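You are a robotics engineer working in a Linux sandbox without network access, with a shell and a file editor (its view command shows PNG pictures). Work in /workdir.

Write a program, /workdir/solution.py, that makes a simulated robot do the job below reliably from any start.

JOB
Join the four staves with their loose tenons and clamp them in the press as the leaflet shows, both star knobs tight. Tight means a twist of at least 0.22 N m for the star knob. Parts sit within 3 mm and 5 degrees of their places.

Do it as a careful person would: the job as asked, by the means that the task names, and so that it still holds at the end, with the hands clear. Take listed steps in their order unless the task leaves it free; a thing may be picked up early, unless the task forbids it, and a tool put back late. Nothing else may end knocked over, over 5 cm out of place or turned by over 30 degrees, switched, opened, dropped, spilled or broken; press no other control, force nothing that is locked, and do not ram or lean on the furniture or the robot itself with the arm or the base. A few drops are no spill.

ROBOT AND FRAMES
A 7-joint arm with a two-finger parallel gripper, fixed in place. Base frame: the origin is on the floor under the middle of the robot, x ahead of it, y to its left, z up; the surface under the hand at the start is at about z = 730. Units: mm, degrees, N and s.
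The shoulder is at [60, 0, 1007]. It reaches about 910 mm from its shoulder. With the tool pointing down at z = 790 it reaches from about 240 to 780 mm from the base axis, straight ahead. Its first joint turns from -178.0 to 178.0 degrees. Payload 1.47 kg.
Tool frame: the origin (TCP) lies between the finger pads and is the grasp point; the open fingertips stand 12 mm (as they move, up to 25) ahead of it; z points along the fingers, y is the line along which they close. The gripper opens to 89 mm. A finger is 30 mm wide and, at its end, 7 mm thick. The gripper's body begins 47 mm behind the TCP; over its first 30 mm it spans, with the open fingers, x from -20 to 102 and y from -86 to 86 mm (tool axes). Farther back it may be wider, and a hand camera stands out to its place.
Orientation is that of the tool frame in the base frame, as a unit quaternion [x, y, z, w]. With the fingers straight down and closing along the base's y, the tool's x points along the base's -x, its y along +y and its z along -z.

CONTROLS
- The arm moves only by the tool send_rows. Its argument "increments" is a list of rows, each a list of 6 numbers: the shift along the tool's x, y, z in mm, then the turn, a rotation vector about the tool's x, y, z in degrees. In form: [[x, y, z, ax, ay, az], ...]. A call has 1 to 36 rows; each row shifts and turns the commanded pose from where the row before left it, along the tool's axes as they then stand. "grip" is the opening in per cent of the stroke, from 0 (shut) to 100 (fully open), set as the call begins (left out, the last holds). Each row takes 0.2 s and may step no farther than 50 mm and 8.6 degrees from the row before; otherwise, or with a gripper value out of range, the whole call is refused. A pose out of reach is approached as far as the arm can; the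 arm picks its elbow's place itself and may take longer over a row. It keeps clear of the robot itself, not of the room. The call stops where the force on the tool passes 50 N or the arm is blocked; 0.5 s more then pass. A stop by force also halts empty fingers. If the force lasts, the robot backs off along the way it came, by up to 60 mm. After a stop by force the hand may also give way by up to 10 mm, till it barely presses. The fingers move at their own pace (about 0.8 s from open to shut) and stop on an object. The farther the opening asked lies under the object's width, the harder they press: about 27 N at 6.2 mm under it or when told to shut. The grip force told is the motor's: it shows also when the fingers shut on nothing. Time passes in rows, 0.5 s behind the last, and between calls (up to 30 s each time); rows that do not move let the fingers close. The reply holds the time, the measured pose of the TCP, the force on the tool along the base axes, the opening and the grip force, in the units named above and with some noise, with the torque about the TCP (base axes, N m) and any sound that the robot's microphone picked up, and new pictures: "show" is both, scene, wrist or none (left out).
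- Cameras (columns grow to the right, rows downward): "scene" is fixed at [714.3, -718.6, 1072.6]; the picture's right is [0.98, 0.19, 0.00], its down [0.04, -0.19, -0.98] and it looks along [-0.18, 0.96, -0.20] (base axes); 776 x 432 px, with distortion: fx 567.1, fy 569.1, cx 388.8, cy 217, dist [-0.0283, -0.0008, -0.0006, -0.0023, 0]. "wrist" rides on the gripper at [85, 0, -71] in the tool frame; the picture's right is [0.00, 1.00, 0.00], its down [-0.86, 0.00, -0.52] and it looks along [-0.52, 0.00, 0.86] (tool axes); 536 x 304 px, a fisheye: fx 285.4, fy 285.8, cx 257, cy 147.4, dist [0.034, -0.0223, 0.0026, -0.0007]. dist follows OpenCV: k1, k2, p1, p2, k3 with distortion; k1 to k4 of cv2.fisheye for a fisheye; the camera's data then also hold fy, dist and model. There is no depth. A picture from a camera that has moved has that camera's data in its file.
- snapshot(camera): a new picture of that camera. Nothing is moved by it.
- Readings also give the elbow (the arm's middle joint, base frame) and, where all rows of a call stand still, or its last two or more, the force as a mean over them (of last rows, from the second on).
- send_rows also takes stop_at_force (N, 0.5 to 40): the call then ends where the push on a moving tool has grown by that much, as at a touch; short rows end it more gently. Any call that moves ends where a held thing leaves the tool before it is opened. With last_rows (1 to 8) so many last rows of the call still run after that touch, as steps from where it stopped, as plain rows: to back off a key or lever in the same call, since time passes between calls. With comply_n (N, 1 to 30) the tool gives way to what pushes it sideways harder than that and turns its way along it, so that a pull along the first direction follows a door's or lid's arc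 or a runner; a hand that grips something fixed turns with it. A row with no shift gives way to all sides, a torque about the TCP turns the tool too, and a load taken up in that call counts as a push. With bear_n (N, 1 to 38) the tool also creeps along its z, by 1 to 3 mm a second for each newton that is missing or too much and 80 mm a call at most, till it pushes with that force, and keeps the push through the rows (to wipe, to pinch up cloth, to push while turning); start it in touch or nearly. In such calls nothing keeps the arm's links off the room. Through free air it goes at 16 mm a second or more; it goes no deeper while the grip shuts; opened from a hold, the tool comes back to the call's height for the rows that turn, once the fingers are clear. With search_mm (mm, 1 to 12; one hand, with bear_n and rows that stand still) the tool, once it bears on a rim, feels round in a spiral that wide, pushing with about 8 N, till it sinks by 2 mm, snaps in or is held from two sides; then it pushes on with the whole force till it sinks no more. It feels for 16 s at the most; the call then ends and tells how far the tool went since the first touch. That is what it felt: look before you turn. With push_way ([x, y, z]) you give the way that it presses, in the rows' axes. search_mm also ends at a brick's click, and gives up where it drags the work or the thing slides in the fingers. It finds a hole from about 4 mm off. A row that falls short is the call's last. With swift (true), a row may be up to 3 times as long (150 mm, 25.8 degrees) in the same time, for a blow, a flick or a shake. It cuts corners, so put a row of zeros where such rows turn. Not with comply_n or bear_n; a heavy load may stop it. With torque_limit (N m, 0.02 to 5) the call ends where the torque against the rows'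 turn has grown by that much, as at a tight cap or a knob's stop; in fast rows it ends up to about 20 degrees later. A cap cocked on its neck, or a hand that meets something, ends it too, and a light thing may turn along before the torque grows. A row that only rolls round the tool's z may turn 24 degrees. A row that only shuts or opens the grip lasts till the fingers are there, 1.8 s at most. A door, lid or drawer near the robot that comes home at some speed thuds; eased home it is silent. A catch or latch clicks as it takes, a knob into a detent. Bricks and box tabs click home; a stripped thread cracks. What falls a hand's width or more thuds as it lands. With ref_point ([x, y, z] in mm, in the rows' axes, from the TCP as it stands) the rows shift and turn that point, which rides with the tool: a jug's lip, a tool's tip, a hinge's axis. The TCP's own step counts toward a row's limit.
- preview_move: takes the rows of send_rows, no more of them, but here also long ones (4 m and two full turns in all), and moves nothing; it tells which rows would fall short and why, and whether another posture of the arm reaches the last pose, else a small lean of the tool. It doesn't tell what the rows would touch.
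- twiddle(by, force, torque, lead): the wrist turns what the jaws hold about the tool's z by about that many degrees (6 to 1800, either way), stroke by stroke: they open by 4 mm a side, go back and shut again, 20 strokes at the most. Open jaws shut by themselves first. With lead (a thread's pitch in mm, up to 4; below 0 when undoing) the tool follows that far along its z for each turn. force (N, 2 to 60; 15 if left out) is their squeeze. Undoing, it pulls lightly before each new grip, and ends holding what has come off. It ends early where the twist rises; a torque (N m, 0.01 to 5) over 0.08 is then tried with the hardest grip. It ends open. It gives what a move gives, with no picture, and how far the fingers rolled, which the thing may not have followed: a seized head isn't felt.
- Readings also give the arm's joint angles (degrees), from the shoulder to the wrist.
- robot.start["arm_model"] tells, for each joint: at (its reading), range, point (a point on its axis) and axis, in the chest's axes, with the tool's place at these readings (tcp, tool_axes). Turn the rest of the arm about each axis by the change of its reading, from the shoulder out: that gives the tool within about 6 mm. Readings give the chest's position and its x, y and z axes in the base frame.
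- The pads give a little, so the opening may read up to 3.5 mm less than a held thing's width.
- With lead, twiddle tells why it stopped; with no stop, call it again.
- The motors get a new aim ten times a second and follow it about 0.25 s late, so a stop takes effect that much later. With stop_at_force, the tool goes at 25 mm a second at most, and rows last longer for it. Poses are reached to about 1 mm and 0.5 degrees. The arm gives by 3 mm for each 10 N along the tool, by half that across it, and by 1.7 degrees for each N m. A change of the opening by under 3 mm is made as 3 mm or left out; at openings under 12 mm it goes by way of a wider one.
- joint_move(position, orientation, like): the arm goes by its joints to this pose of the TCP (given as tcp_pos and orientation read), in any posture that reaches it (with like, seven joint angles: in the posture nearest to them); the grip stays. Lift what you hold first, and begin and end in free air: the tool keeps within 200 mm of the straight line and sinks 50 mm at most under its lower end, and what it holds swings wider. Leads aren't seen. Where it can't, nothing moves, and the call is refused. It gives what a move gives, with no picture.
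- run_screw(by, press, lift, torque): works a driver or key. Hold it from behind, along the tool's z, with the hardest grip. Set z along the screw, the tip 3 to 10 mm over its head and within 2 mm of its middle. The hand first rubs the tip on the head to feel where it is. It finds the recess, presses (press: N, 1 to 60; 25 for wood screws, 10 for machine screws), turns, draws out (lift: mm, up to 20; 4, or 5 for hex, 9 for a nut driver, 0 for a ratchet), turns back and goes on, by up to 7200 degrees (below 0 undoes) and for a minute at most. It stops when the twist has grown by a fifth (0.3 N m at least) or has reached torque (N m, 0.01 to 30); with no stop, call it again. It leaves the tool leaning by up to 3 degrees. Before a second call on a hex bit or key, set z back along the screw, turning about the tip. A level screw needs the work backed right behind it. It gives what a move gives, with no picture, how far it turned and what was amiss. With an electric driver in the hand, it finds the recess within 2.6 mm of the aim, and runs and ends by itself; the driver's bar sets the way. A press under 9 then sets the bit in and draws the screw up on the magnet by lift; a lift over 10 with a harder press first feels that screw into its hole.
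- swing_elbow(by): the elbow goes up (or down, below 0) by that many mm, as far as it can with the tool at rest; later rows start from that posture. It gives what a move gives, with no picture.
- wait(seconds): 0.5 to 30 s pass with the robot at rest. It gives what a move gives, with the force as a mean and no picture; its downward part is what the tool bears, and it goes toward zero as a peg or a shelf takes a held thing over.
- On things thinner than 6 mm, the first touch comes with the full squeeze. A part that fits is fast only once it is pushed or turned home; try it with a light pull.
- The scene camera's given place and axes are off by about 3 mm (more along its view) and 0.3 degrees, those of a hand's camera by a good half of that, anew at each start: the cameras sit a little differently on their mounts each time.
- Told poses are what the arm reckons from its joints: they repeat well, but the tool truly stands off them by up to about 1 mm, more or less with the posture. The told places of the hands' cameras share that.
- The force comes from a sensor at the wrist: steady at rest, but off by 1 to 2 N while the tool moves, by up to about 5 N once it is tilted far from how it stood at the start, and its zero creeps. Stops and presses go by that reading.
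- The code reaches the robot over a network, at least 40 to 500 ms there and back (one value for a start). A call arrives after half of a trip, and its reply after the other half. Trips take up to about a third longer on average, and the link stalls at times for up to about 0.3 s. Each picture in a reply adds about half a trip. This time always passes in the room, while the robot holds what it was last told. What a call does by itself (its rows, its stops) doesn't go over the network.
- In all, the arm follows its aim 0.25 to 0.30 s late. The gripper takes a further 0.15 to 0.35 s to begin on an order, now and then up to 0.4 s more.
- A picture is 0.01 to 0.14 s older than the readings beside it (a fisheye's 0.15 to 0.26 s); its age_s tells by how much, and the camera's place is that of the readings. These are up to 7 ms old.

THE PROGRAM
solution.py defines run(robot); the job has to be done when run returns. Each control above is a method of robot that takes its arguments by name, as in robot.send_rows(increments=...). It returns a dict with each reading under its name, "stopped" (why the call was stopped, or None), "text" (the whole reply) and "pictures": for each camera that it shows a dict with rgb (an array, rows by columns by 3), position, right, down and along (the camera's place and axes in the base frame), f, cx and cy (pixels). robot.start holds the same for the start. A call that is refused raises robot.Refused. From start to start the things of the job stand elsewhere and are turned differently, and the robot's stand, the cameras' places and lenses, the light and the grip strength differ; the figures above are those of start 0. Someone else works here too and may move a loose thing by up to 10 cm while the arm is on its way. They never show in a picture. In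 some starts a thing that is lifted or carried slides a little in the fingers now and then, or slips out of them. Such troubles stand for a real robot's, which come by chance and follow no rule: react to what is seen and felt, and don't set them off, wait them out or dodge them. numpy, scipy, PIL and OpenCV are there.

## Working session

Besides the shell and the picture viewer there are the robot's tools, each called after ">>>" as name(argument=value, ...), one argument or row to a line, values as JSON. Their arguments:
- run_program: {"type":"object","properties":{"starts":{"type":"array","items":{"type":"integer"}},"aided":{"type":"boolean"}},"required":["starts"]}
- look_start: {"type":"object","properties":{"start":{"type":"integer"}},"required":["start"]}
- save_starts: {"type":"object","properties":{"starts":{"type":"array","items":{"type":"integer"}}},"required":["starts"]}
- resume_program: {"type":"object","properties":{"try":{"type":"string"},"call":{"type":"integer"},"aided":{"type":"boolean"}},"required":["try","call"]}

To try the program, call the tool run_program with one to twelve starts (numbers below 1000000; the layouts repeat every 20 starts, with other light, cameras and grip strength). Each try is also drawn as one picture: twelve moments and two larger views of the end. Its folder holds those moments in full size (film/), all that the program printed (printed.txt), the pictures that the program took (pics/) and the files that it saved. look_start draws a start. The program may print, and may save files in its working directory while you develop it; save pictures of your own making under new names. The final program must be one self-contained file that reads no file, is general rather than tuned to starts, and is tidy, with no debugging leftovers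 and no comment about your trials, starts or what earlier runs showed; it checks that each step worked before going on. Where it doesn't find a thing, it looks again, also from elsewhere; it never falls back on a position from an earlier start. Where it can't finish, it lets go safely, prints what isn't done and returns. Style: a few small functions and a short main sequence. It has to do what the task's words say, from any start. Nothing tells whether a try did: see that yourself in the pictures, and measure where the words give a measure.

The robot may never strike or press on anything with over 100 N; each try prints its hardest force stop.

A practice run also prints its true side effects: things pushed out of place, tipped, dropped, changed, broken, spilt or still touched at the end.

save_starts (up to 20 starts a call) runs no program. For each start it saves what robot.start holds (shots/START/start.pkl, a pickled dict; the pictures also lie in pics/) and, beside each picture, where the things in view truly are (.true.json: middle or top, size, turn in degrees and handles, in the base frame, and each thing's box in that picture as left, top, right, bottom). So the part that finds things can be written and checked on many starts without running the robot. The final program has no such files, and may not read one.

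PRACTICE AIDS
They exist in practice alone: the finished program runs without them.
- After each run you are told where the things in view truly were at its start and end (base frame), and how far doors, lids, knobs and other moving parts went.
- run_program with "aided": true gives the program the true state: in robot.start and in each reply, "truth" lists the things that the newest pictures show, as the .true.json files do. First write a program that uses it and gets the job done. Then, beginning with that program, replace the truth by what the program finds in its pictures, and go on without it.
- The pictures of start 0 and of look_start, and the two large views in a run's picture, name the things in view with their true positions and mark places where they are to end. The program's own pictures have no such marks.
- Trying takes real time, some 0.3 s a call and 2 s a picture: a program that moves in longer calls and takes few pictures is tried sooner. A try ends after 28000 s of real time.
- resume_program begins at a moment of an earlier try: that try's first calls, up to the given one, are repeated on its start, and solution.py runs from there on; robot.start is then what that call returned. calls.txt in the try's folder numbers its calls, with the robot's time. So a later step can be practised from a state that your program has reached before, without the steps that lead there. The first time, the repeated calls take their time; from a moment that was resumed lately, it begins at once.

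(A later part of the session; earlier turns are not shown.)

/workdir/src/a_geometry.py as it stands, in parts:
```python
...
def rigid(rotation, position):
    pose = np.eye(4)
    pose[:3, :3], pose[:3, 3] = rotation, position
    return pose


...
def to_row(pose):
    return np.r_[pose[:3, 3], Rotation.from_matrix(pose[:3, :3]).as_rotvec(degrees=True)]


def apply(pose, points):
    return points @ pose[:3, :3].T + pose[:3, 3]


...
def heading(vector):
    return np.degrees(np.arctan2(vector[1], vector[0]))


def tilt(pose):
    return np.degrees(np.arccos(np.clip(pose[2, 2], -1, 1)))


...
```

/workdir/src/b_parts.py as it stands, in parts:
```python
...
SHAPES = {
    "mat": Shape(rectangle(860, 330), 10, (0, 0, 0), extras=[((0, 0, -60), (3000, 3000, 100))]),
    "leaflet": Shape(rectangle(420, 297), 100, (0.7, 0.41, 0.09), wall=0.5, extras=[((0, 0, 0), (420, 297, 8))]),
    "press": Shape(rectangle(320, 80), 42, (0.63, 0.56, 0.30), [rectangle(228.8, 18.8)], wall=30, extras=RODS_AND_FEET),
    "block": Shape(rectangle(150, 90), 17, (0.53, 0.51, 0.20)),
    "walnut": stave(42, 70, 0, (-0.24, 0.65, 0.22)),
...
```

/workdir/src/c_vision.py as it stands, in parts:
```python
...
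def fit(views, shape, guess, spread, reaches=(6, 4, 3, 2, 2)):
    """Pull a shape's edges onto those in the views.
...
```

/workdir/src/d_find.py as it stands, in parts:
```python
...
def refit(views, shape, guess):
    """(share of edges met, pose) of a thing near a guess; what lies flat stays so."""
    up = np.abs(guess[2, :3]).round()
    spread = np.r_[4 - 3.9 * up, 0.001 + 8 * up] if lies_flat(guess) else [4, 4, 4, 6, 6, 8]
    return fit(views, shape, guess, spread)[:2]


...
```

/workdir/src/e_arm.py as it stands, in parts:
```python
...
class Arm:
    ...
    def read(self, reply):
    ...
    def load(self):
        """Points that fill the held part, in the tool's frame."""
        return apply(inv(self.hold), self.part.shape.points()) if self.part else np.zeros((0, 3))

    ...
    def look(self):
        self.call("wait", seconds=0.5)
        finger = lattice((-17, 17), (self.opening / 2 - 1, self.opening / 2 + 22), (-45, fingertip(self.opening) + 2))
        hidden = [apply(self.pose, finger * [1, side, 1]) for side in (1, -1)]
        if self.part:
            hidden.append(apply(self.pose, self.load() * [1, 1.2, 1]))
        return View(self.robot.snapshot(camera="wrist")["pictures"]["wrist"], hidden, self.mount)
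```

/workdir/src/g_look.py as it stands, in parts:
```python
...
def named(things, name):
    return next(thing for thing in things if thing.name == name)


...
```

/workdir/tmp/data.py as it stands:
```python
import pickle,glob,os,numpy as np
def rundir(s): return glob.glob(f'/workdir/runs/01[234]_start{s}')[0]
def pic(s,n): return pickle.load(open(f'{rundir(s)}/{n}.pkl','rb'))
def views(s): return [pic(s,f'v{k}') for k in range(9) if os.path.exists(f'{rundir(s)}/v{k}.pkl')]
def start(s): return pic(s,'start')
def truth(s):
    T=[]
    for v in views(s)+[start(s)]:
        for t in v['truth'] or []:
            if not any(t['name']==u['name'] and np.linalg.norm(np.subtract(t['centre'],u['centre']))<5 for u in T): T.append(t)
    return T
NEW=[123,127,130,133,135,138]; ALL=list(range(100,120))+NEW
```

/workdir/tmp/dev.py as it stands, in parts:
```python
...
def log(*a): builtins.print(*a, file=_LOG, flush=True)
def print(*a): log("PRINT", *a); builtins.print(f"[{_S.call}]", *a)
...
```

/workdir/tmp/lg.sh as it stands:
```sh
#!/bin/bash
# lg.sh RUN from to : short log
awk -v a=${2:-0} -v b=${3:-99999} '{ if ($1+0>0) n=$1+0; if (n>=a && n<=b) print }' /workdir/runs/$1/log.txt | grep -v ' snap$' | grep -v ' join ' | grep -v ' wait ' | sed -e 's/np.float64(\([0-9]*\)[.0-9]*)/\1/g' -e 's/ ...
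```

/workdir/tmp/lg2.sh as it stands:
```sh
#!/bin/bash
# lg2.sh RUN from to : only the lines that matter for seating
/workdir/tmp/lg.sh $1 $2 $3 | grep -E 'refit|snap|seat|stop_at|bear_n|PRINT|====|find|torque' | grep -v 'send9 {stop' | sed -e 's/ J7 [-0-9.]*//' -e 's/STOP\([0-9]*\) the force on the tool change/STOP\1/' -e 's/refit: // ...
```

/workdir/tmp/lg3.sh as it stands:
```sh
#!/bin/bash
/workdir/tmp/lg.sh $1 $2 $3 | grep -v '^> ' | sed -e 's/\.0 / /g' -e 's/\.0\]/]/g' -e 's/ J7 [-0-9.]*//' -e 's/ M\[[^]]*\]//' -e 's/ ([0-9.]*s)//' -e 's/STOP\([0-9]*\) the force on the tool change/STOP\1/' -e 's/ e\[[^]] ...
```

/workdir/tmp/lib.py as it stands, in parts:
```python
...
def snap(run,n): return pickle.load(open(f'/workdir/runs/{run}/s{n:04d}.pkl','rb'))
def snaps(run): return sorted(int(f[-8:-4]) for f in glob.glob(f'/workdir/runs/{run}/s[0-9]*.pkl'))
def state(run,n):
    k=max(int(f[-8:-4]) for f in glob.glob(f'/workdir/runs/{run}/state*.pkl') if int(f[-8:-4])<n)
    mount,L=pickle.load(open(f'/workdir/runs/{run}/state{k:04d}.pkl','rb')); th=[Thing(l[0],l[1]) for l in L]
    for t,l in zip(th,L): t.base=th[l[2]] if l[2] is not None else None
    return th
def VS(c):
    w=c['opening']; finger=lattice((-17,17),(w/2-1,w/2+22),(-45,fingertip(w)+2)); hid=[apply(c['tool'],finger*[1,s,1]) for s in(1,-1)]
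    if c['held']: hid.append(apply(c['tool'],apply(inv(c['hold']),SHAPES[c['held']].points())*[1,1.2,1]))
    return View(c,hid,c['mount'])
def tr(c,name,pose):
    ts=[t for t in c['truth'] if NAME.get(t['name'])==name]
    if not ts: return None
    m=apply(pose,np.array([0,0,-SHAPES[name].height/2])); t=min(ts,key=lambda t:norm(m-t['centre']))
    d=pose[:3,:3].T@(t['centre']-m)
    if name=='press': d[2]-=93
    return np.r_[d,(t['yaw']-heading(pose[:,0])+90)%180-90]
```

```bash
cd /workdir; grep -E '====|PRINT' runs/016_start218/log.txt | tail -22 | cut -c1-80 | head -14; tmp/lg3.sh 016_start218 165 182;  n=$(grep -m1 "==== assemble (Step(part='spacer', x=138" runs/016_start218/log.txt | sed 's/.*call //'); tmp/lg3.sh 016_start218 $n $((n+75)) | head -60
```

```text
==== assemble (Step(part='cherry', x=0, z=100),) @call 264
==== assemble (Step(part='tenon', x=-80, z=115),) @call 290
==== assemble (Step(part='tenon', x=80, z=115),) @call 319
==== assemble (Step(part='beech', x=0, z=138),) @call 348
==== assemble (Step(part='bar', x=0, z=160),) @call 374
==== assemble (Step(part='spacer', x=-138, z=170),) @call 399
PRINT the fingers did not close on the spacer properly
PRINT the fingers did not close on the spacer properly
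PRINT the fingers did not close on the spacer properly
PRINT the fingers did not close on the spacer properly
PRINT the fingers did not close on the spacer properly
PRINT the fingers did not close on the spacer properly
PRINT the spacer is not where it was seen
PRINT the spacer is not where it was seen
 165 send6 t351 [519.8 265.6 1050.5] F[0.3 -0.2 -0.2] op19.9 
refit: press met 0.63 [468.9 313.7 782.8] y-45.1 t0 moved [-0.3 -0.2 0. -0.1] T[470 315 854] y-45 t0 d[-0.2 1.7 92.2]
refit: tenon met 0.55 [517.4 264.7 827.8] y-46.3 t0 moved [-1.1 -0.2 -0. -1.1] T[519 265 812] y-45 t0 d[0.9 1.4 -0.8]
==== assemble (Step(part=maple x=0 z=64),) @call 165
refit: maple met 0.76 [136.6 413.2 774.8] y-45.2 t0 moved [-0.4 0.1 0. -0.1] T[138 414 757] y-45 t0 d[0.4 1.6 -0.8]
easiest_grasp: cost 0 face [0. 0. 1.] lean 0 at [-0. 0. 2.9] open 40
 173 send6 g44 t366 [136.6 412.7 866.9] F[0.1 0.1 0] op40 
refit: maple met 0.86 [137.2 412.8 774.8] y-45 t0 moved [0.7 0.1 0. 0.1] T[138 414 757] y-45 t0 d[-0.3 1.4 -0.8]
 176 send3 t369 [137.4 412.7 817.3] F[-0.1 0 -0.2] op40 
 177 send10 {stop_at_force: 8} t372 [137 412.8 798.6] F[-0.3 -0.1 1.2] op40 STOP6
PRINT the fingers were held up over the maple
 178 send9 t375 [137.2 412.9 1050.5] F[0 -0.2 0] op40 
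find: spacer met 0.63 [502.4 -46.3 742.8] y-136.5 t90 T[507 -42 741] y-44 t90 d[1.8 0.2 -1.3]
find: knob met 0.72 [653.8 0.1 763.8] y-37.8 t0 T[655 1 752] y-98 t0 d[0.4 1.5 -0.3]
find: knob met 0.80 [326.3 157. 763.8] y-44.5 t0 T[327 158 752] y-104 t0 d[-0.2 1.2 -0.3]
==== assemble (Step(part=walnut x=0 z=30),) @call 80
refit: walnut met 0.70 [243.2 518.7 782.8] y-45.1 t0 moved [0.3 0. 0. -0.1] T[244 520 761] y-45 t0 d[-0.4 1.5 -0.8]
darkness_of_holes: 0.00
easiest_grasp: cost 0 face [0. 0. 1.] lean 0 at [-0. 0. 2.9] open 40
 88 send6 g44 t206 [243.3 519.2 875.3] F[0.1 -0.3 -0.1] op39.2 
refit: walnut met 0.83 [243.4 518.6 782.8] y-45.1 t0 moved [0.1 0.1 0. 0.1] T[244 520 761] y-45 t0 d[-0.5 1.4 -0.8]
 91 send2 t210 [243.4 518.8 825.7] F[0 -0.2 0.1] op39.2 
 92 send10 {stop_at_force: 8} t213 [243.2 518.7 786] F[0.1 -0.4 -0.2] op39.2 
 93 send1 g0 t215 [243.3 518.7 786.2] F[0.2 -0.2 -0.1] op17.9 
 94 send4 t216 [243.4 518.7 806.4] F[0.2 -0.2 -1.1] op17.9 
 95 send9 t219 [243.8 518.4 1071.2] F[0.1 -0.1 -1.2] op17.9 
 98 snap walnut T[327 273 1046] y-45 t1 d[-0.7 0.2 -0.3]
refit: press met 0.88 [469. 313.9 782.8] y-45.1 t0 moved [-0.1 0.1 0. 0. ] T[470 315 854] y-45 t0 d[-0.1 1.5 92.2]
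 100 send7 t230 [468.8 314 876.5] F[0.1 -0.3 -1.4] op17.9 
 101 send17 {stop_at_force: 8} t234 [469.5 313.7 827.8] F[-0.7 -0.8 0.9] op17.9 STOP15
 102 send3 {bear_n: 12 search_mm: 4} t238 [470 314.9 815.7] F[-0.4 -0.6 -0.2] op17.9 STOP3 it sank and bears again or 
 103 send1 g35 t240 [470.2 315 815.7] F[-0.1 -0.3 -0.2] op31.6 
 104 send4 t242 [470.5 315.7 906] F[-0.1 -0.3 0] op31.6 
 107 send6 t246 [470.7 315.8 1050.1] F[-0.1 -0.3 0] op31.6 
refit: press met 0.50 [469. 313.6 782.8] y-45.4 t0 moved [0. -0.1 0. -0.3] T[470 315 854] y-45 t0 d[-0.3 1.7 92.2]
refit: walnut met 0.75 [469.4 314. 812.8] y-45.1 t0 moved [0. 0.6 -0. 0.3] T[470 315 791] y-45 t0 d[-0.3 1.1 -0.8]
==== assemble (Step(part=tenon x=-70 z=45),) @call 107
refit: block met 0.61 [702.3 129.8 757.8] y-45.1 t0 moved [0. -0. 0. -0.2] T[704 131 749] y-45 t0 d[0.3 2. -0.3]
easiest_grasp: cost 0 face [0. 0. 1.] lean 0 at [-0. 0. 12.5] open 28
 115 send6 g31 t260 [650 148.4 878.6] F[0.2 -0.1 0] op28.3 
refit: block met 0.55 [702.2 130.1 757.8] y-45.1 t0 moved [-0.3 0. 0. 0.1] T[704 131 749] y-45 t0 d[0.6 2. -0.3]
 118 send2 t264 [649.2 148.7 827.6] F[0 -0.1 0] op28.3 
 119 send10 {stop_at_force: 8} t267 [650 149 789.4] F[0 -0.2 0.1] op28.3 
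 120 send1 g0 t269 [650.1 149 789.7] F[-0.1 -0.2 0.2] op5.9 
 121 send5 t271 [649.9 149.2 811.1] F[-0.2 -0.2 0] op5.9 
 122 send9 t274 [649.3 149.7 1069.9] F[-0.1 -0.3 0] op5.9 
 125 snap tenon T[427 172 1038] y-45 t0 d[1.2 0.1 -2.2]
refit: press met 0.79 [469.1 313.6 782.8] y-45.1 t0 moved [0.1 0.1 -0. 0.3] T[470 315 854] y-45 t0 d[-0.3 1.6 92.2]
 127 send7 t282 [419.7 363.4 901.2] F[0.1 0 0] op5.9 
 129 snap tenon T[420 363 871] y-46 t0 d[0.3 -0.2 -1.7]
refit: press met 0.71 [468.8 314.2 782.8] y-45.1 t0 moved [-0.5 0.2 0. 0.3] T[470 315 854] y-45 t0 d[0.3 1.4 92.2]
 130 send2 t286 [420.2 363.9 886.8] F[0.1 0.1 -0.1] op5.9 
 131 send14 {stop_at_force: 8} t289 [420.2 364.5 842.8] F[-0.2 -0.4 0.9] op5.9 STOP14
 132 send1 g22 t291 [420.3 364.6 842.8] F[0 -0.1 0] op19.9 
 133 send4 t293 [420.3 364.4 933.1] F[-0.1 -0.1 0.1] op19.9 
 136 send6 t297 [420 363.7 1049.9] F[0.1 0.1 0.1] op19.9 
refit: press met 0.63 [469. 314. 782.8] y-45 t0 moved [0.3 0. 0. 0.1] T[470 315 854] y-45 t0 d[-0. 1.4 92.2]
refit: tenon met 0.60 [420.5 362.3 827.8] y-44.6 t0 moved [1.5 -0.1 -0. 0.4] T[421 364 812] y-45 t0 d[-0.8 1.5 -0.8]
==== assemble (Step(part=tenon x=70 z=45),) @call 136
refit: block met 0.67 [702. 129.7 757.8] y-45.1 t0 moved [0.2 -0.4 0. -0. ] T[703 131 749] y-45 t0 d[-0.3 1.6 -0.3]
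easiest_grasp: cost 0 face [0. 0. 1.] lean 0 at [-0. 0. 12.5] open 28
 144 send6 g31 t312 [684 182.1 878.4] F[0.3 -0.2 0.2] op28 
refit: block met 0.64 [702.7 129.7 757.8] y-44.9 t0 moved [0.5 0.5 0. 0.2] T[703 131 749] y-45 t0 d[-0.7 1.1 -0.3]
 147 send2 t316 [685 181.8 829.1] F[0.1 -0.1 0.3] op28 
 148 send10 {stop_at_force: 8} t319 [684.6 182.2 789.4] F[0.4 0 0.3] op28 
 149 send1 g0 t321 [684.5 182.1 789.2] F[0.3 -0.2 0.2] op5.9 
 150 send4 t323 [684.6 182.3 810.3] F[0.2 -0.3 0.2] op5.9 
 151 send9 t326 [665.1 176.6 1069.4] F[0.1 -0.2 0] op5.9 
 154 snap tenon T[328 272 1040] y-45 t1 d[-0.4 0.2 -0.3]
refit: press met 0.74 [469. 313.8 782.8] y-45 t0 moved [0.1 -0.1 -0. -0. ] T[470 315 854] y-45 t0 d[-0.2 1.6 92.2]
 156 send7 t335 [519 264.8 901.6] F[0.1 -0.2 0] op5.9 
 158 snap tenon T[519 265 873] y-45 t0 d[0.1 0.2 -0.2]
```

```bash
cd /workdir; tmp/lg3.sh 016_start218 178 200 | head -12; echo;  tmp/lg3.sh 016_start218 399 470 | head -56; echo; tmp/lg3.sh 016_start213 350 382 | head -24
```

```text
 178 send9 t375 [137.2 412.9 1050.5] F[0 -0.2 0] op40 
refit: maple met 0.23 [142. 413.3 774.8] y-45.1 t0 moved [3.1 3.8 0. -0. ] T[169 414 757] y-45 t0 d[18.5 19.6 -0.8]
find: maple met 0.86 [167.9 413.4 774.8] y-45 t0 T[169 414 757] y-45 t0 d[0.3 1.2 -0.8]
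easiest_grasp: cost 0 face [0. 0. 1.] lean 0 at [-0. 0. 2.9] open 40
 186 send6 g44 t392 [168.4 413 866.9] F[0.1 -0.2 0] op40 
refit: maple met 0.87 [168.1 413.1 774.8] y-45.1 t0 moved [0.3 -0.1 0. -0.1] T[169 414 757] y-45 t0 d[-0. 1.3 -0.8]
 189 send2 t396 [168.3 412.8 817.7] F[0.1 -0.2 0.2] op40 
 190 send10 {stop_at_force: 8} t399 [168.2 413.1 777.7] F[0.2 -0.3 0.1] op40 
 191 send1 g0 t400 [168.2 413.1 777.9] F[0.2 -0.3 0.2] op17.9 
 192 send4 t402 [168.1 413.3 798.6] F[0.2 -0.2 -1] op17.9 
 193 send9 t405 [168.3 413.2 1062.5] F[0.2 -0.1 -0.9] op17.9 
 196 snap maple T[327 272 1042] y-45 t0 d[-0. 0.2 -0.3]

refit: press met 0.34 [469.4 313.5 782.8] y-45.1 t0 moved [0.6 -0.3 0. 0.1] T[470 315 854] y-45 t0 d[-0.6 1.5 92.2]
refit: bar met 0.62 [468.7 312.9 942.8] y-45.2 t0 moved [-0.1 -0.9 -0. -0. ] T[470 314 931] y-45 t0 d[0.2 1.7 -0.8]
==== assemble (Step(part=spacer x=-138 z=170),) @call 399
find: spacer met 0.66 [502.4 -46.8 742.8] y-136.6 t90 T[507 -42 741] y-44 t90 d[1.8 -0.1 -1.6]
easiest_grasp: None
easiest_grasp: cost 21 face [0. 0. 1.] lean 55 at [16.7 0. 19. ] open 46
 407 send6 g51 t816 [488.7 -60.2 849.6] F[0.4 -0.4 0.9] op45.1 
refit: spacer met 0.75 [502. -47.3 742.8] y-136.4 t90 moved [-0. 0.1 0.7 0. ] T[507 -42 741] y-44 t90 d[1.8 -0.2 -2.3]
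 410 send2 t820 [488.6 -60.3 799.7] F[0.5 -0.4 0.7] op45.1 
 411 send10 {stop_at_force: 8} t823 [488.9 -61 760.2] F[0.4 -0.4 0.7] op45.1 
 412 send1 g0 t824 [488.9 -60.7 760] F[0.5 -0.5 0.5] op0 STOP1 the held thing left the tool
PRINT the fingers did not close on the spacer properly
 413 send1 g15 t826 [488.9 -60.6 760.1] F[0.3 -0.3 0.6] op14 
 414 send9 t829 [488.1 -61.1 1054.2] F[0.6 -0.3 0.5] op14 
find: spacer met 0.70 [510.6 -46.5 742.8] y-136.7 t90 T[515 -42 741] y-47 t90 d[1.8 -0.2 -1.3]
easiest_grasp: None
easiest_grasp: cost 21 face [0. 0. 1.] lean 55 at [16.7 0. 19. ] open 46
 422 send6 g51 t848 [496.9 -60.1 848.7] F[0.5 -0.5 0.6] op45.9 
refit: spacer met 0.76 [510.1 -46.9 742.8] y-136.5 t90 moved [-0. -0. 0.7 0. ] T[515 -42 741] y-47 t90 d[1.8 -0.3 -2. ]
 425 send3 t852 [496.3 -59.7 799.1] F[0.7 -0.4 0.6] op45.9 
 426 send9 {stop_at_force: 8} t855 [496.3 -60.3 758.9] F[0.7 -0.3 0.8] op45.9 
 427 send1 g0 t857 [496 -63.5 764.7] F[-5.4 -3.1 12.9] op0 
PRINT the fingers did not close on the spacer properly
 428 send1 g15 t859 [495.9 -63.6 764.9] F[0.6 -0.4 0.7] op14 
 429 send9 t862 [495.7 -64.2 1054.9] F[0.5 -0.4 0.5] op14 
find: spacer met 0.69 [521.6 -42.4 742.8] y-136.7 t90 T[519 -45 741] y-45 t90 d[1.8 -0.1 1.3]
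easiest_grasp: None
easiest_grasp: cost 21 face [0. -0. -1.] lean 55 at [16.7 0. 19. ] open 46
 437 send6 g51 t881 [500.2 -62.8 849.1] F[0.7 -0.5 0.6] op45.9 
refit: spacer met 0.78 [521.5 -42.6 742.8] y-136.3 t90 moved [-0. -0. -0.2 -0. ] T[519 -45 741] y-45 t90 d[1.8 0. 1.5]
 440 send2 t885 [500.5 -63.1 799.4] F[0.6 -0.5 0.7] op45.9 
 441 send10 {stop_at_force: 8} t888 [500.7 -62.7 760.3] F[0.6 -0.3 0.8] op45.9 
 442 send1 g0 t890 [500.2 -66.1 765.6] F[-4.3 -3.1 12] op0 
PRINT the fingers did not close on the spacer properly
 443 send1 g15 t892 [500.1 -66.2 765.7] F[0.5 -0.2 0.9] op14 
 444 send9 t895 [499.9 -65.8 1054.8] F[0.5 -0.3 0.7] op14 
find: spacer met 0.68 [517.4 -51.7 742.8] y-136.5 t90 T[522 -47 741] y-45 t90 d[1.8 -0.3 -1.6]
easiest_grasp: None
easiest_grasp: cost 21 face [0. 0. 1.] lean 55 at [16.7 0. 19. ] open 46
 452 send6 g51 t917 [503.2 -64.5 850.6] F[0.5 -0.2 0.8] op45.9 
refit: spacer met 0.76 [517.4 -51.6 742.8] y-136.3 t90 moved [-0. -0. -0.1 0. ] T[522 -47 741] y-45 t90 d[1.8 -0.1 -1.5]
 455 send2 t921 [503.3 -65.1 799.8] F[0.6 -0.1 0.6] op45.9 
 456 send10 {stop_at_force: 8} t924 [504.1 -64.4 761] F[0.5 -0.4 0.7] op45.9 
 457 send1 g0 t926 [504.4 -68.9 766] F[-2.8 -4.4 10.1] op0 
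PRINT the fingers did not close on the spacer properly
 458 send1 g15 t929 [504.4 -69.1 765.4] F[0.5 -0.6 1.5] op14 
 459 send9 t931 [504.8 -69.5 1055.1] F[0.6 -0.4 0.5] op14 
find: spacer met 0.69 [529.4 -49.1 742.8] y-136.5 t90 T[527 -51 741] y135 t90 d[1.8 0.3 2. ]
easiest_grasp: None
easiest_grasp: cost 21 face [0. -0. -1.] lean 55 at [16.7 0. 19. ] open 46
 467 send6 g51 t953 [507.9 -69.3 849.3] F[0.5 -0.4 0.5] op45.9 
refit: spacer met 0.80 [529.4 -49.2 742.8] y-136.1 t90 moved [-0. -0.1 -0. -0. ] T[527 -51 741] y135 t90 d[1.8 0.4 2. ]
 470 send2 t956 [508.5 -69.8 799.4] F[0.4 -0.4 0.5] op45.9 

refit: press met 0.35 [398.1 384.8 782.4] y-45 t0 moved [-1.7 0. -0. 0. ] T[400 385 854] y-45 t0 d[1.2 1.5 92.6]
refit: bar met 0.55 [397.8 383.9 942.4] y-44.9 t0 moved [0.4 -0.9 -0. 0.1] T[400 384 931] y-45 t0 d[1.6 1.6 -0.4]
==== assemble (Step(part=spacer x=-138 z=170),) @call 351
find: spacer met 0.87 [433.6 147.3 750.4] y-44.9 t0 T[435 148 745] y180 t0 d[0.5 1.5 -0.4]
easiest_grasp: cost 0 face [0. 0. 1.] lean 0 at [-0. 0. 17.2] open 46
 359 send6 g51 t606 [433.6 147.4 857.3] F[-0.9 -0.2 0.4] op45.7 
refit: spacer met 0.77 [434.1 146.9 750.4] y-44.5 t0 moved [0.6 0.1 0. 0.4] T[435 148 745] y180 t0 d[-0.2 1.4 -0.4]
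 362 send3 t609 [434.2 146.9 807.7] F[-1.2 0.3 0.2] op45.7 
 363 send9 {stop_at_force: 8} t612 [433.9 146.9 767.8] F[-0.8 0.1 0.2] op45.7 
 364 send1 g0 t613 [433.9 146.9 768] F[-0.8 0 0.3] op0 
PRINT the fingers did not close on the spacer properly
 365 send1 g15 t615 [433.9 146.9 768] F[-0.8 0.2 0.3] op14 
 366 send9 t617 [433.4 147.6 1050.1] F[-0.7 0.3 0] op14 
find: spacer met 0.86 [455.4 64.4 750.4] y-44.9 t0 T[456 65 745] y179 t0 d[-0. 0.9 -0.4]
easiest_grasp: cost 0 face [0. 0. 1.] lean 0 at [-0. 0. 17.2] open 46
 374 send6 g51 t628 [455.4 63.9 857.4] F[-0.9 0.2 0.3] op46.1 
refit: spacer met 0.77 [455.8 63.9 750.4] y-43.6 t0 moved [0.6 0. 0. 1.4] T[456 65 745] y179 t0 d[-0.6 0.9 -0.4]
 377 send3 t631 [455.4 63.8 807.1] F[-0.7 0.4 0.4] op46.1 
 378 send10 {stop_at_force: 8} t634 [455.6 63.9 767.7] F[-0.8 0.2 0.5] op46.1 
 379 send1 g0 t635 [455.6 64 767.8] F[-0.8 0.3 0.3] op23.8 
 380 send4 t637 [455.5 64 788] F[-0.9 0.2 -0.3] op23.8 
 381 send9 t639 [455.3 64.4 1053.3] F[-0.9 0.3 0.2] op23.8 
```

```bash
cd /workdir
cd tmp; cat > b1.py <<'E'
from lib import *
for s in (218,205,203,219,213):
    run=f'016_start{s}'; L=open(f'/workdir/runs/{run}/log.txt').read()
    print(s,[l for l in L.split('\n') if l.startswith('calibrate')][0][:130])
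    ns=snaps(run); th=state(run,130); mount=snap(run,ns[-1])['mount']; P=named(th,'press').pose
    for n in ns:
        if n>135: break
        c=snap(run,n); c['mount']=mount
        t=[t for t in c['truth'] if t['name']=='panel press']
        if not t or norm((c['tool']-P)[:2,3])>260: continue
        met,pose=refit([VS(c)],SHAPES['press'],P)
        if met<.55: continue
        rel=inv(P)@c['tool']
        print('  ',n,'tool',rel[:3,3].round(),'yaw',round(heading(rel[:,1])),'tilt',round(180-tilt(rel)),'met %.2f'%met,to_row(inv(P)@pose)[[0,1,5]],'true',apply(inv(P),np.array(t[0]['centre'],float))[:2])
E
python b1.py
```

```text
218 calibrate: [-0.55, 1.77, 0.01, -0.07, 0.38, 0.08] [469.  313.7 782.8] y-45.1 t0.0 T[470.0, 315.0, 854.0] y-45.0 t0 d(local)[-0.2  
   6 tool [-206.  -32.  272.] yaw 106 tilt 30 met 0.88 [ 0.23 -0.42  0.29] true [-0.28  1.67]
   9 tool [-34. -12. 272.] yaw 87 tilt 30 met 0.92 [-0.01  0.1   0.29] true [-0.28  1.67]
   12 tool [135. -53. 271.] yaw 66 tilt 30 met 0.92 [0.21 0.07 0.34] true [-0.28  1.67]
   30 tool [ 27.  -1. 267.] yaw 90 tilt 30 met 0.89 [-0.   -0.05  0.27] true [-0.28  1.67]
   33 tool [ -2.  -2. 267.] yaw 91 tilt 0 met 0.92 [ 0.05 -0.08  0.31] true [-0.28  1.67]
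   36 tool [ -2.  -1. 100.] yaw 91 tilt 0 met 0.88 [-0.29  0.13  0.27] true [-0.28  1.67]
   40 tool [-32.  -1. 267.] yaw -90 tilt 30 met 0.93 [0.1  0.08 0.22] true [-0.28  1.67]
   43 tool [ -2.  -1. 267.] yaw -90 tilt 0 met 0.93 [0.03 0.06 0.32] true [-0.28  1.67]
   46 tool [-2. -2. 99.] yaw -89 tilt 0 met 0.86 [-0.29  0.07  0.3 ] true [-0.28  1.67]
   62 tool [-24.  47. 271.] yaw 86 tilt 30 met 0.91 [0.24 0.08 0.28] true [-0.28  1.67]
   65 tool [164.  -1. 271.] yaw 66 tilt 30 met 0.93 [0.33 0.19 0.32] true [-0.28  1.67]
   98 tool [ -70. -130.  288.] yaw 90 tilt 0 met 0.88 [-0.16  0.18  0.26] true [-0.28  1.67]
   125 tool [  70. -129.  286.] yaw -90 tilt 0 met 0.68 [ 0.09 -0.04  0.27] true [-0.28  1.67]
205 calibrate: [0.94, 0.72, 2.01, -0.03, 0.24, -0.01] [456.   40.5 782.1] y-90.0 t0.0 T[455.0, 40.0, 854.0] y-90.0 t0 d(local)[ 0.5 -0
   4 tool [-24. 100. 272.] yaw 98 tilt 30 met 0.89 [-0.98  0.09 -0.03] true [-0.32 -0.85]
   7 tool [149.  93. 272.] yaw 78 tilt 30 met 0.90 [-1.01  0.19 -0.06] true [-0.32 -0.85]
   37 tool [ 29.  -2. 268.] yaw 90 tilt 30 met 0.91 [-0.87 -0.02 -0.01] true [-0.32 -0.85]
   40 tool [ -0.  -3. 268.] yaw 90 tilt 0 met 0.90 [-0.73  0.16  0.01] true [-0.32 -0.85]
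   43 tool [-0. -3. 99.] yaw 90 tilt 0 met 0.86 [-0.92  0.1  -0.03] true [-0.32 -0.85]
   47 tool [-30.  -2. 268.] yaw -90 tilt 30 met 0.91 [-0.99  0.05  0.06] true [-0.32 -0.85]
   50 tool [ -1.  -3. 267.] yaw -90 tilt 0 met 0.92 [-0.18  0.16 -0.01] true [-0.32 -0.85]
   53 tool [  0.  -3. 100.] yaw -90 tilt 0 met 0.87 [-0.9   0.08 -0.01] true [-0.32 -0.85]
   72 tool [  69. -130.  288.] yaw -90 tilt 0 met 0.90 [-0.52  0.25 -0.04] true [-0.32 -0.85]
   99 tool [  69. -130.  286.] yaw -90 tilt 0 met 0.71 [-0.2   0.17 -0.01] true [-0.32 -0.85]
   128 tool [ -69. -130.  286.] yaw 90 tilt 0 met 0.71 [-1.24  0.46 -0.03] true [-0.32 -0.85]
203 calibrate: [2.53, -1.1, -1.28, -0.01, 0.03, 0.21] [504.7 188.1 781.8] y-90.1 t0.0 T[505.0, 190.0, 854.0] y-90.0 t0 d(local)[-1.9  
   3 tool [-145.  -73.  272.] yaw 132 tilt 30 met 0.83 [ 0.94 -0.36  0.  ] true [-1.01  0.45]
   6 tool [  3.  20. 272.] yaw 112 tilt 30 met 0.93 [0.67 0.15 0.02] true [-1.01  0.45]
   36 tool [ 32.  -2. 268.] yaw 90 tilt 30 met 0.91 [ 0.79 -0.08 -0.06] true [-1.01  0.45]
   39 tool [  3.  -2. 268.] yaw 90 tilt 0 met 0.89 [0.66 0.09 0.08] true [-1.01  0.45]
   42 tool [  3.  -2. 100.] yaw 90 tilt 0 met 0.87 [1.08 0.37 0.06] true [-1.01  0.45]
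   46 tool [-26.  -2. 269.] yaw -90 tilt 30 met 0.93 [ 0.81 -0.16  0.04] true [-1.01  0.45]
   49 tool [  2.  -2. 268.] yaw -90 tilt 0 met 0.93 [0.81 0.25 0.09] true [-1.01  0.45]
   52 tool [  3.  -2. 101.] yaw -90 tilt 0 met 0.83 [0.86 0.33 0.06] true [-1.01  0.45]
   59 tool [-238.   -9.  272.] yaw 135 tilt 30 met 0.90 [ 0.81 -0.46  0.05] true [-1.01  0.45]
   71 tool [ -69. -130.  289.] yaw 90 tilt 0 met 0.88 [1.36 0.11 0.04] true [-1.01  0.45]
   97 tool [  71. -130.  286.] yaw -90 tilt 0 met 0.70 [ 1.25 -0.17  0.04] true [-1.01  0.45]
   126 tool [ -69. -129.  286.] yaw 90 tilt 0 met 0.69 [0.5  0.1  0.01] true [-1.01  0.45]
219 calibrate: [0.02, -1.78, -1.23, 0.05, 0.18, -0.03] [542.  315.4 781.6] y-44.9 t0.0 T[541.0, 315.0, 854.0] y-45.0 t0 d(local)[-0.4 
   9 tool [-130.  -64.  272.] yaw 91 tilt 30 met 0.81 [-0.83  0.2  -0.04] true [-0.48 -1.34]
   12 tool [ 41. -90. 272.] yaw 71 tilt 30 met 0.84 [-0.24 -0.33 -0.02] true [-0.48 -1.34]
   27 tool [ 30.  -2. 268.] yaw 90 tilt 30 met 0.91 [-0.09 -0.51 -0.04] true [-0.48 -1.34]
   30 tool [  2.  -3. 269.] yaw 90 tilt 0 met 0.93 [-0.34 -0.3  -0.06] true [-0.48 -1.34]
   33 tool [  1.  -3. 100.] yaw 90 tilt 0 met 0.85 [ 0.3  -0.3  -0.07] true [-0.48 -1.34]
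   37 tool [-28.  -3. 268.] yaw -90 tilt 30 met 0.93 [-0.07 -0.36  0.03] true [-0.48 -1.34]
   40 tool [  1.  -2. 268.] yaw -90 tilt 0 met 0.90 [ 0.51 -0.32 -0.05] true [-0.48 -1.34]
   43 tool [  0.  -3. 100.] yaw -90 tilt 0 met 0.85 [-0.53 -0.32 -0.  ] true [-0.48 -1.34]
   62 tool [  70. -130.  289.] yaw -90 tilt 0 met 0.91 [-0.02 -0.59 -0.08] true [-0.48 -1.34]
   89 tool [  70. -130.  286.] yaw -90 tilt 0 met 0.72 [-0.21 -0.45 -0.03] true [-0.48 -1.34]
   119 tool [ -70. -130.  288.] yaw 90 tilt 0 met 0.71 [-0.73  0.1  -0.06] true [-0.48 -1.34]
   130 tool [ 65.  -2. 147.] yaw 90 tilt 8 met 0.59 [ 0.04 -0.81  0.03] true [-0.48 -1.34]
213 calibrate: [-0.6, -0.27, 1.81, -0.03, 0.12, 0.2] [398.2 384.8 782.4] y-45.1 t0.0 T[400.0, 385.0, 854.0] y-45.0 t0 d(local)[ 1.1  1
   3 tool [124. -20. 272.] yaw 79 tilt 30 met 0.91 [-0.89 -0.47 -0.01] true [0.25 1.11]
   18 tool [-49. -18. 272.] yaw 99 tilt 30 met 0.91 [-0.66 -0.8  -0.05] true [0.25 1.11]
   21 tool [-213.  -75.  272.] yaw 119 tilt 30 met 0.87 [-0.42 -0.76  0.01] true [0.25 1.11]
   30 tool [ 27.  -0. 267.] yaw 90 tilt 30 met 0.90 [-0.87 -0.27 -0.11] true [0.25 1.11]
   33 tool [ -1.  -1. 267.] yaw 90 tilt 0 met 0.85 [-1.52 -0.51 -0.01] true [0.25 1.11]
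   36 tool [ -1.  -1. 100.] yaw 90 tilt 0 met 0.86 [-0.7  -0.13 -0.09] true [0.25 1.11]
   40 tool [-31.  -1. 268.] yaw -90 tilt 30 met 0.92 [-0.97 -0.31 -0.04] true [0.25 1.11]
   43 tool [ -1.  -1. 268.] yaw -90 tilt 0 met 0.94 [-0.42 -0.35 -0.07] true [0.25 1.11]
   46 tool [ -1.  -1. 100.] yaw -90 tilt 0 met 0.81 [-1.28 -0.18 -0.06] true [0.25 1.11]
   65 tool [ -71. -130.  288.] yaw 90 tilt 0 met 0.88 [-0.9  -0.39 -0.12] true [0.25 1.11]
   92 tool [  67. -131.  285.] yaw -90 tilt 0 met 0.70 [ 0.15 -0.41 -0.09] true [0.25 1.11]
   121 tool [ -70. -129.  285.] yaw 90 tilt 0 met 0.70 [-1.26 -0.47 -0.07] true [0.25 1.11]
```

```bash
cd /workdir/tmp; cat > b2.py <<'E'
from lib import *
import re
for run in sorted(glob.glob('/workdir/runs/016_*')):
    run=run.split('/')[-1]; ns=snaps(run); th=state(run,130); P=named(th,'press').pose; M=th[0].pose; R=M[:3,:3]
    L=open(f'/workdir/runs/{run}/log.txt').read()
    cal=np.array(re.search(r'calibrate: \[.*?\] \[(.*?)\]',L)[1].split(),float)
    dv=[];dp=[];dz=[]
    for n in ns:
        c=snap(run,n)
        if n<100:
            dp+=[R.T@(t['centre']-cal) for t in c['truth'] if t['name']=='panel press']
        if not c['held']: continue
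        pose=c['tool']@inv(c['hold']); d=tr(c,c['held'],pose)
        if d is None or norm(d[:3])>4: continue
        y=R.T@c['tool'][:3,1]; dd=R.T@pose[:3,:3]@d[:3]
        if abs(y[1])>.95: dv.append((dd[1],np.sign(y[1]))); dz.append(dd[2])
    dv=np.array(dv)
    print(run[-3:],'press bias uv',dp[0][:2],'z %.1f'%(782-cal[2]),' held v: %.2f / %.2f (n %d %d) z %.1f'%(dv[dv[:,1]>0,0].mean(),dv[dv[:,1]<0,0].mean(),(dv[:,1]>0).sum(),(dv[:,1]<0).sum(),np.mean(dz)), M[:2,3], pickle.load(open(f'/workdir/runs/{run}/start.pkl','rb'))['chest position'])
E
python b2.py
```

```text
200 press bias uv [ 1.06 -0.21] z 0.6  held v: -0.10 / -0.03 (n 9 16) z 1.1 [469.89 244.99] [0.1, 0.0, 1007.2]
201 press bias uv [-0.4  1.1] z -0.5  held v: -0.07 / 0.06 (n 18 4) z -0.1 [403.82  39.75] [0.0, 0.0, 1007.0]
203 press bias uv [-1.9  0.3] z 0.2  held v: -0.10 / -0.12 (n 14 4) z 0.8 [454.99 187.86] [0.1, 0.1, 1007.1]
205 press bias uv [ 0.5 -1. ] z -0.1  held v: -0.36 / -0.34 (n 17 5) z 0.2 [405.76  40.48] [0.2, 0.1, 1007.2]
207 press bias uv [-0.3 -0.5] z -0.1  held v: 0.20 / 0.35 (n 13 4) z 0.3 [405.29 139.79] [-0.0, 0.0, 1007.0]
210 press bias uv [-0.2  0.6] z 0.0  held v: -0.03 / 0.15 (n 6 10) z 0.6 [ 454.7 -160.3] [0.0, 0.1, 1007.1]
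211 press bias uv [-1.2  0.3] z 0.7  held v: -0.04 / 0.00 (n 18 4) z 1.1 [454.94 -60.99] [0.1, 0.1, 1007.0]
213 press bias uv [1.13 1.41] z -0.4  held v: 0.08 / -0.17 (n 18 7) z 0.2 [362.89 349.49] [0.1, -0.0, 1006.9]
214 press bias uv [-1.   0.9] z 0.1  held v: -0.21 / -0.13 (n 17 6) z 0.5 [453.64 -10.85] [0.1, -0.1, 1006.9]
215 press bias uv [-0.21  0.78] z 0.3  held v: 0.13 / -0.02 (n 16 7) z 0.9 [433.78 349.03] [0.1, 0.0, 1007.0]
218 press bias uv [-0.21  1.63] z -0.8  held v: 0.09 / -0.04 (n 12 5) z -0.5 [433.82 278.57] [0.0, -0.1, 1006.9]
219 press bias uv [-0.42 -0.99] z 0.4  held v: 0.07 / -0.05 (n 6 12) z 0.8 [506.43 280.73] [-0.1, 0.1, 1007.0]
```

```bash
cd /workdir/tmp; cat > b3.py <<'E'
from lib import *
for run in ('016_start218','016_start203'):
    ns=snaps(run)
    for n in ns[:60:5]:
        c=snap(run,n); cam=rigid(np.transpose([c[k] for k in('right','down','along')]),c['position'])
        rel=inv(c['tool'])@cam
        print(n,round(heading(c['tool'][:,1])),to_row(rel),c['f'],c['cx'],c['cy'],c['age_s'] if 'age_s' in c else '')
E
python b3.py
```

```text
3 82 [ 85.67  -0.87 -69.72 -24.49 -24.41  87.66] 285.4 257.0 147.4 0.238
18 -19 [ 84.15  -0.57 -70.76 -24.41 -24.4   87.59] 285.4 257.0 147.4 0.217
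33 45 [ 84.98  -1.31 -70.53 -24.3  -24.36  87.61] 285.4 257.0 147.4 0.228
50 92 [ 85.74  -0.7  -69.77 -24.4  -24.45  87.59] 285.4 257.0 147.4 0.236
65 21 [ 84.47  -1.2  -70.41 -24.37 -24.3   87.6 ] 285.4 257.0 147.4 0.241
80 120 [ 85.93  -0.34 -69.73 -24.47 -24.32  87.61] 285.4 257.0 147.4 0.238
106 45 [ 85.    -1.4  -70.46 -24.41 -24.28  87.59] 285.4 257.0 147.4 0.231
129 -136 [ 85.08   1.25 -70.3  -24.52 -24.42  87.56] 285.4 257.0 147.4 0.218
154 45 [ 85.27  -1.23 -70.44 -24.28 -24.4   87.52] 285.4 257.0 147.4 0.218
175 45 [ 85.33  -1.24 -70.24 -24.4  -24.37  87.59] 285.4 257.0 147.4 0.215
203 45 [ 85.22  -1.18 -70.46 -24.28 -24.3   87.59] 285.4 257.0 147.4 0.223
226 -135 [ 85.1    1.53 -70.52 -24.43 -24.51  87.64] 285.4 257.0 147.4 0.235
3 42 [ 84.19  -0.82 -70.82 -24.33 -24.55  87.69] 285.4 257.0 147.4 0.182
18 -58 [ 84.3    1.19 -70.8  -24.58 -24.4   87.76] 285.4 257.0 147.4 0.156
33 102 [ 85.14  -1.37 -70.42 -24.31 -24.39  87.65] 285.4 257.0 147.4 0.164
49 -180 [ 86.2   -0.25 -70.2  -24.38 -24.33  87.78] 285.4 257.0 147.4 0.172
71 0 [ 83.8   -0.12 -70.32 -24.45 -24.58  87.74] 285.4 257.0 147.4 0.173
97 180 [ 86.4    0.17 -69.96 -24.38 -24.28  87.81] 285.4 257.0 147.4 0.182
118 0 [ 83.6   -0.14 -70.06 -24.41 -24.47  87.65] 285.4 257.0 147.4 0.166
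143 32 [ 83.96  -0.81 -70.9  -24.45 -24.51  87.77] 285.4 257.0 147.4 0.158
170 -24 [ 83.89   0.51 -70.92 -24.62 -24.44  87.78] 285.4 257.0 147.4 0.167
197 -8 [ 83.7   -0.23 -71.03 -24.46 -24.5   87.65] 285.4 257.0 147.4 0.179
222 0 [ 83.8    0.06 -70.48 -24.46 -24.55  87.61] 285.4 257.0 147.4 0.164
248 0 [ 83.83  -0.21 -70.47 -24.52 -24.57  87.72] 285.4 257.0 147.4 0.168
```

```bash
cd /workdir/tmp; cat > b4.py <<'E'
from lib import *
import re
st=pickle.load(open('/workdir/runs/016_start218/start.pkl','rb')); print(st['orientation'], st['pictures']['wrist']['down'], st['pictures']['wrist']['position'])
print(Rotation.from_matrix(snap('016_start218',33)['tool'][:3,:3]).as_quat().tolist(), snap('016_start218',33)['down'])
for run in sorted(glob.glob('/workdir/runs/016_*')):
    run=run.split('/')[-1]; ns=snaps(run); th=state(run,130); P=named(th,'press').pose; M=th[0].pose; R=M[:3,:3]
    cs=[snap(run,n) for n in ns if n<60]
    cs=[c for c in cs if norm(apply(inv(P),c['tool'][:3,3])[:2]*[1,6])<40]
    cam=lambda c:rigid(np.transpose([c[k] for k in('right','down','along')]),c['position'])
    m0=inv(cs[0]['tool'])@cam(cs[0])
    t=[t for t in cs[0]['truth'] if t['name']=='panel press'][0]
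    out=[]
    for mode in range(3):
        vs=[]
        for c in cs:
            c['mount']=np.eye(4); v=VS(c)
            if mode==1: v.camera=c['tool']@m0
            if mode==2: v.camera[:3,3]=(c['tool']@m0)[:3,3]
            vs.append(v)
        met,pose,mount=fit(vs,SHAPES['press'],P,[5,5,2,.01,.01,2,3,3,3,.3,.3,.3],(8,6,4,3,2,2,2))
        for v in vs: v.camera=v.camera@mount
        e=np.array([to_row(inv(pose)@refit([v],SHAPES['press'],pose)[1])[[0,1,5]] for v in vs])
        tc=np.array(t['centre'],float); tc[2]=782
        if t['yaw']%90: tc[:2]+=.36
        out.append(f"{met:.2f} {R.T@(tc-pose[:3,3])} {(t['yaw']-heading(pose[:,0])+90)%180-90:.2f} sd{e.std(0)}")
    print(run[-3:],len(cs),' | '.join(out))
E
python b4.py
```

```text
[0.0, 1.0, 0.0, 0.0] [ 0.86 -0.    0.52] [  52.9  504.7 1138.5]
[0.37999430012824675, 0.9249861253121797, 0.0019999700006749833, 0.0009999850003374916] [ 0.61 -0.6   0.52]
200 6 0.90 [1.04 0.28 0.67] 0.09 sd[0.11 0.1  0.05] | 0.89 [ 0.12  0.89 -0.07] -0.06 sd[0.22 0.05 0.03] | 0.90 [-0.08  0.82  0.56] 0.36 sd[0.14 0.05 0.05]
201 6 0.90 [-0.44  1.12 -0.62] 0.13 sd[0.17 0.16 0.04] | 0.91 [-0.07  0.11 -0.54] 0.01 sd[0.18 0.1  0.04] | 0.90 [ 0.41  0.25 -1.62] 0.07 sd[0.11 0.17 0.04]
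203 6 0.91 [-1.84  0.25  0.24] 0.16 sd[0.08 0.19 0.05] | 0.90 [ 0.1   0.02 -0.25] -0.17 sd[0.14 0.19 0.07] | 0.91 [-0.68  0.29 -0.28] 0.21 sd[0.14 0.18 0.04]
205 6 0.91 [ 0.54 -0.95  0.17] 0.02 sd[0.26 0.06 0.02] | 0.91 [-0.06 -0.05 -0.16] -0.05 sd[0.24 0.03 0.05] | 0.91 [-0.61 -0.19 -0.29] 0.18 sd[0.21 0.09 0.02]
207 6 0.88 [-0.3  -0.5  -0.14] 0.08 sd[0.31 0.06 0.04] | 0.87 [ 0.22  0.15 -0.66] 0.21 sd[0.24 0.12 0.06] | 0.88 [ 0.27  0.35 -0.45] 0.00 sd[0.22 0.07 0.05]
210 6 0.91 [-0.2   0.59  0.22] 0.03 sd[0.21 0.13 0.04] | 0.90 [ 0.09  0.02 -0.32] 0.25 sd[0.37 0.03 0.03] | 0.91 [ 0.63  0.18 -0.01] 0.02 sd[0.26 0.08 0.03]
211 6 0.91 [-1.19  0.34  0.74] -0.01 sd[0.17 0.03 0.02] | 0.90 [ 0.03 -0.2   0.22] 0.04 sd[0.22 0.04 0.01] | 0.90 [-0.19 -0.11  0.31] -0.05 sd[0.2  0.12 0.02]
213 6 0.90 [ 1.12  1.87 -0.15] 0.10 sd[0.32 0.12 0.03] | 0.89 [ 1.3   0.77 -0.63] -0.12 sd[0.42 0.09 0.06] | 0.90 [ 1.96  1.33 -0.96] 0.04 sd[0.27 0.16 0.03]
214 6 0.89 [-1.02  0.86  0.08] 0.04 sd[0.18 0.23 0.02] | 0.91 [-0.   -0.02  0.02] -0.22 sd[0.22 0.17 0.06] | 0.91 [-0.04  0.55 -0.37] 0.14 sd[0.21 0.18 0.02]
215 6 0.90 [-0.17  1.32  0.4 ] 0.05 sd[0.14 0.15 0.01] | 0.90 [-0.13  0.12  0.12] 0.12 sd[0.2  0.06 0.06] | 0.89 [0.18 0.44 0.25] 0.04 sd[0.16 0.2  0.01]
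218 6 0.92 [-0.26  2.12 -0.9 ] 0.10 sd[0.17 0.06 0.04] | 0.89 [-0.48  0.75 -1.1 ] 0.00 sd[0.19 0.22 0.05] | 0.90 [-0.4   0.83 -0.22] -0.00 sd[0.1  0.21 0.03]
219 6 0.91 [-0.38 -0.49  0.44] -0.13 sd[0.33 0.07 0.03] | 0.89 [-0.75  1.11 -0.52] 0.10 sd[0.32 0.2  0.03] | 0.91 [-0.95  0.85  0.09] -0.04 sd[0.19 0.04 0.03]
```

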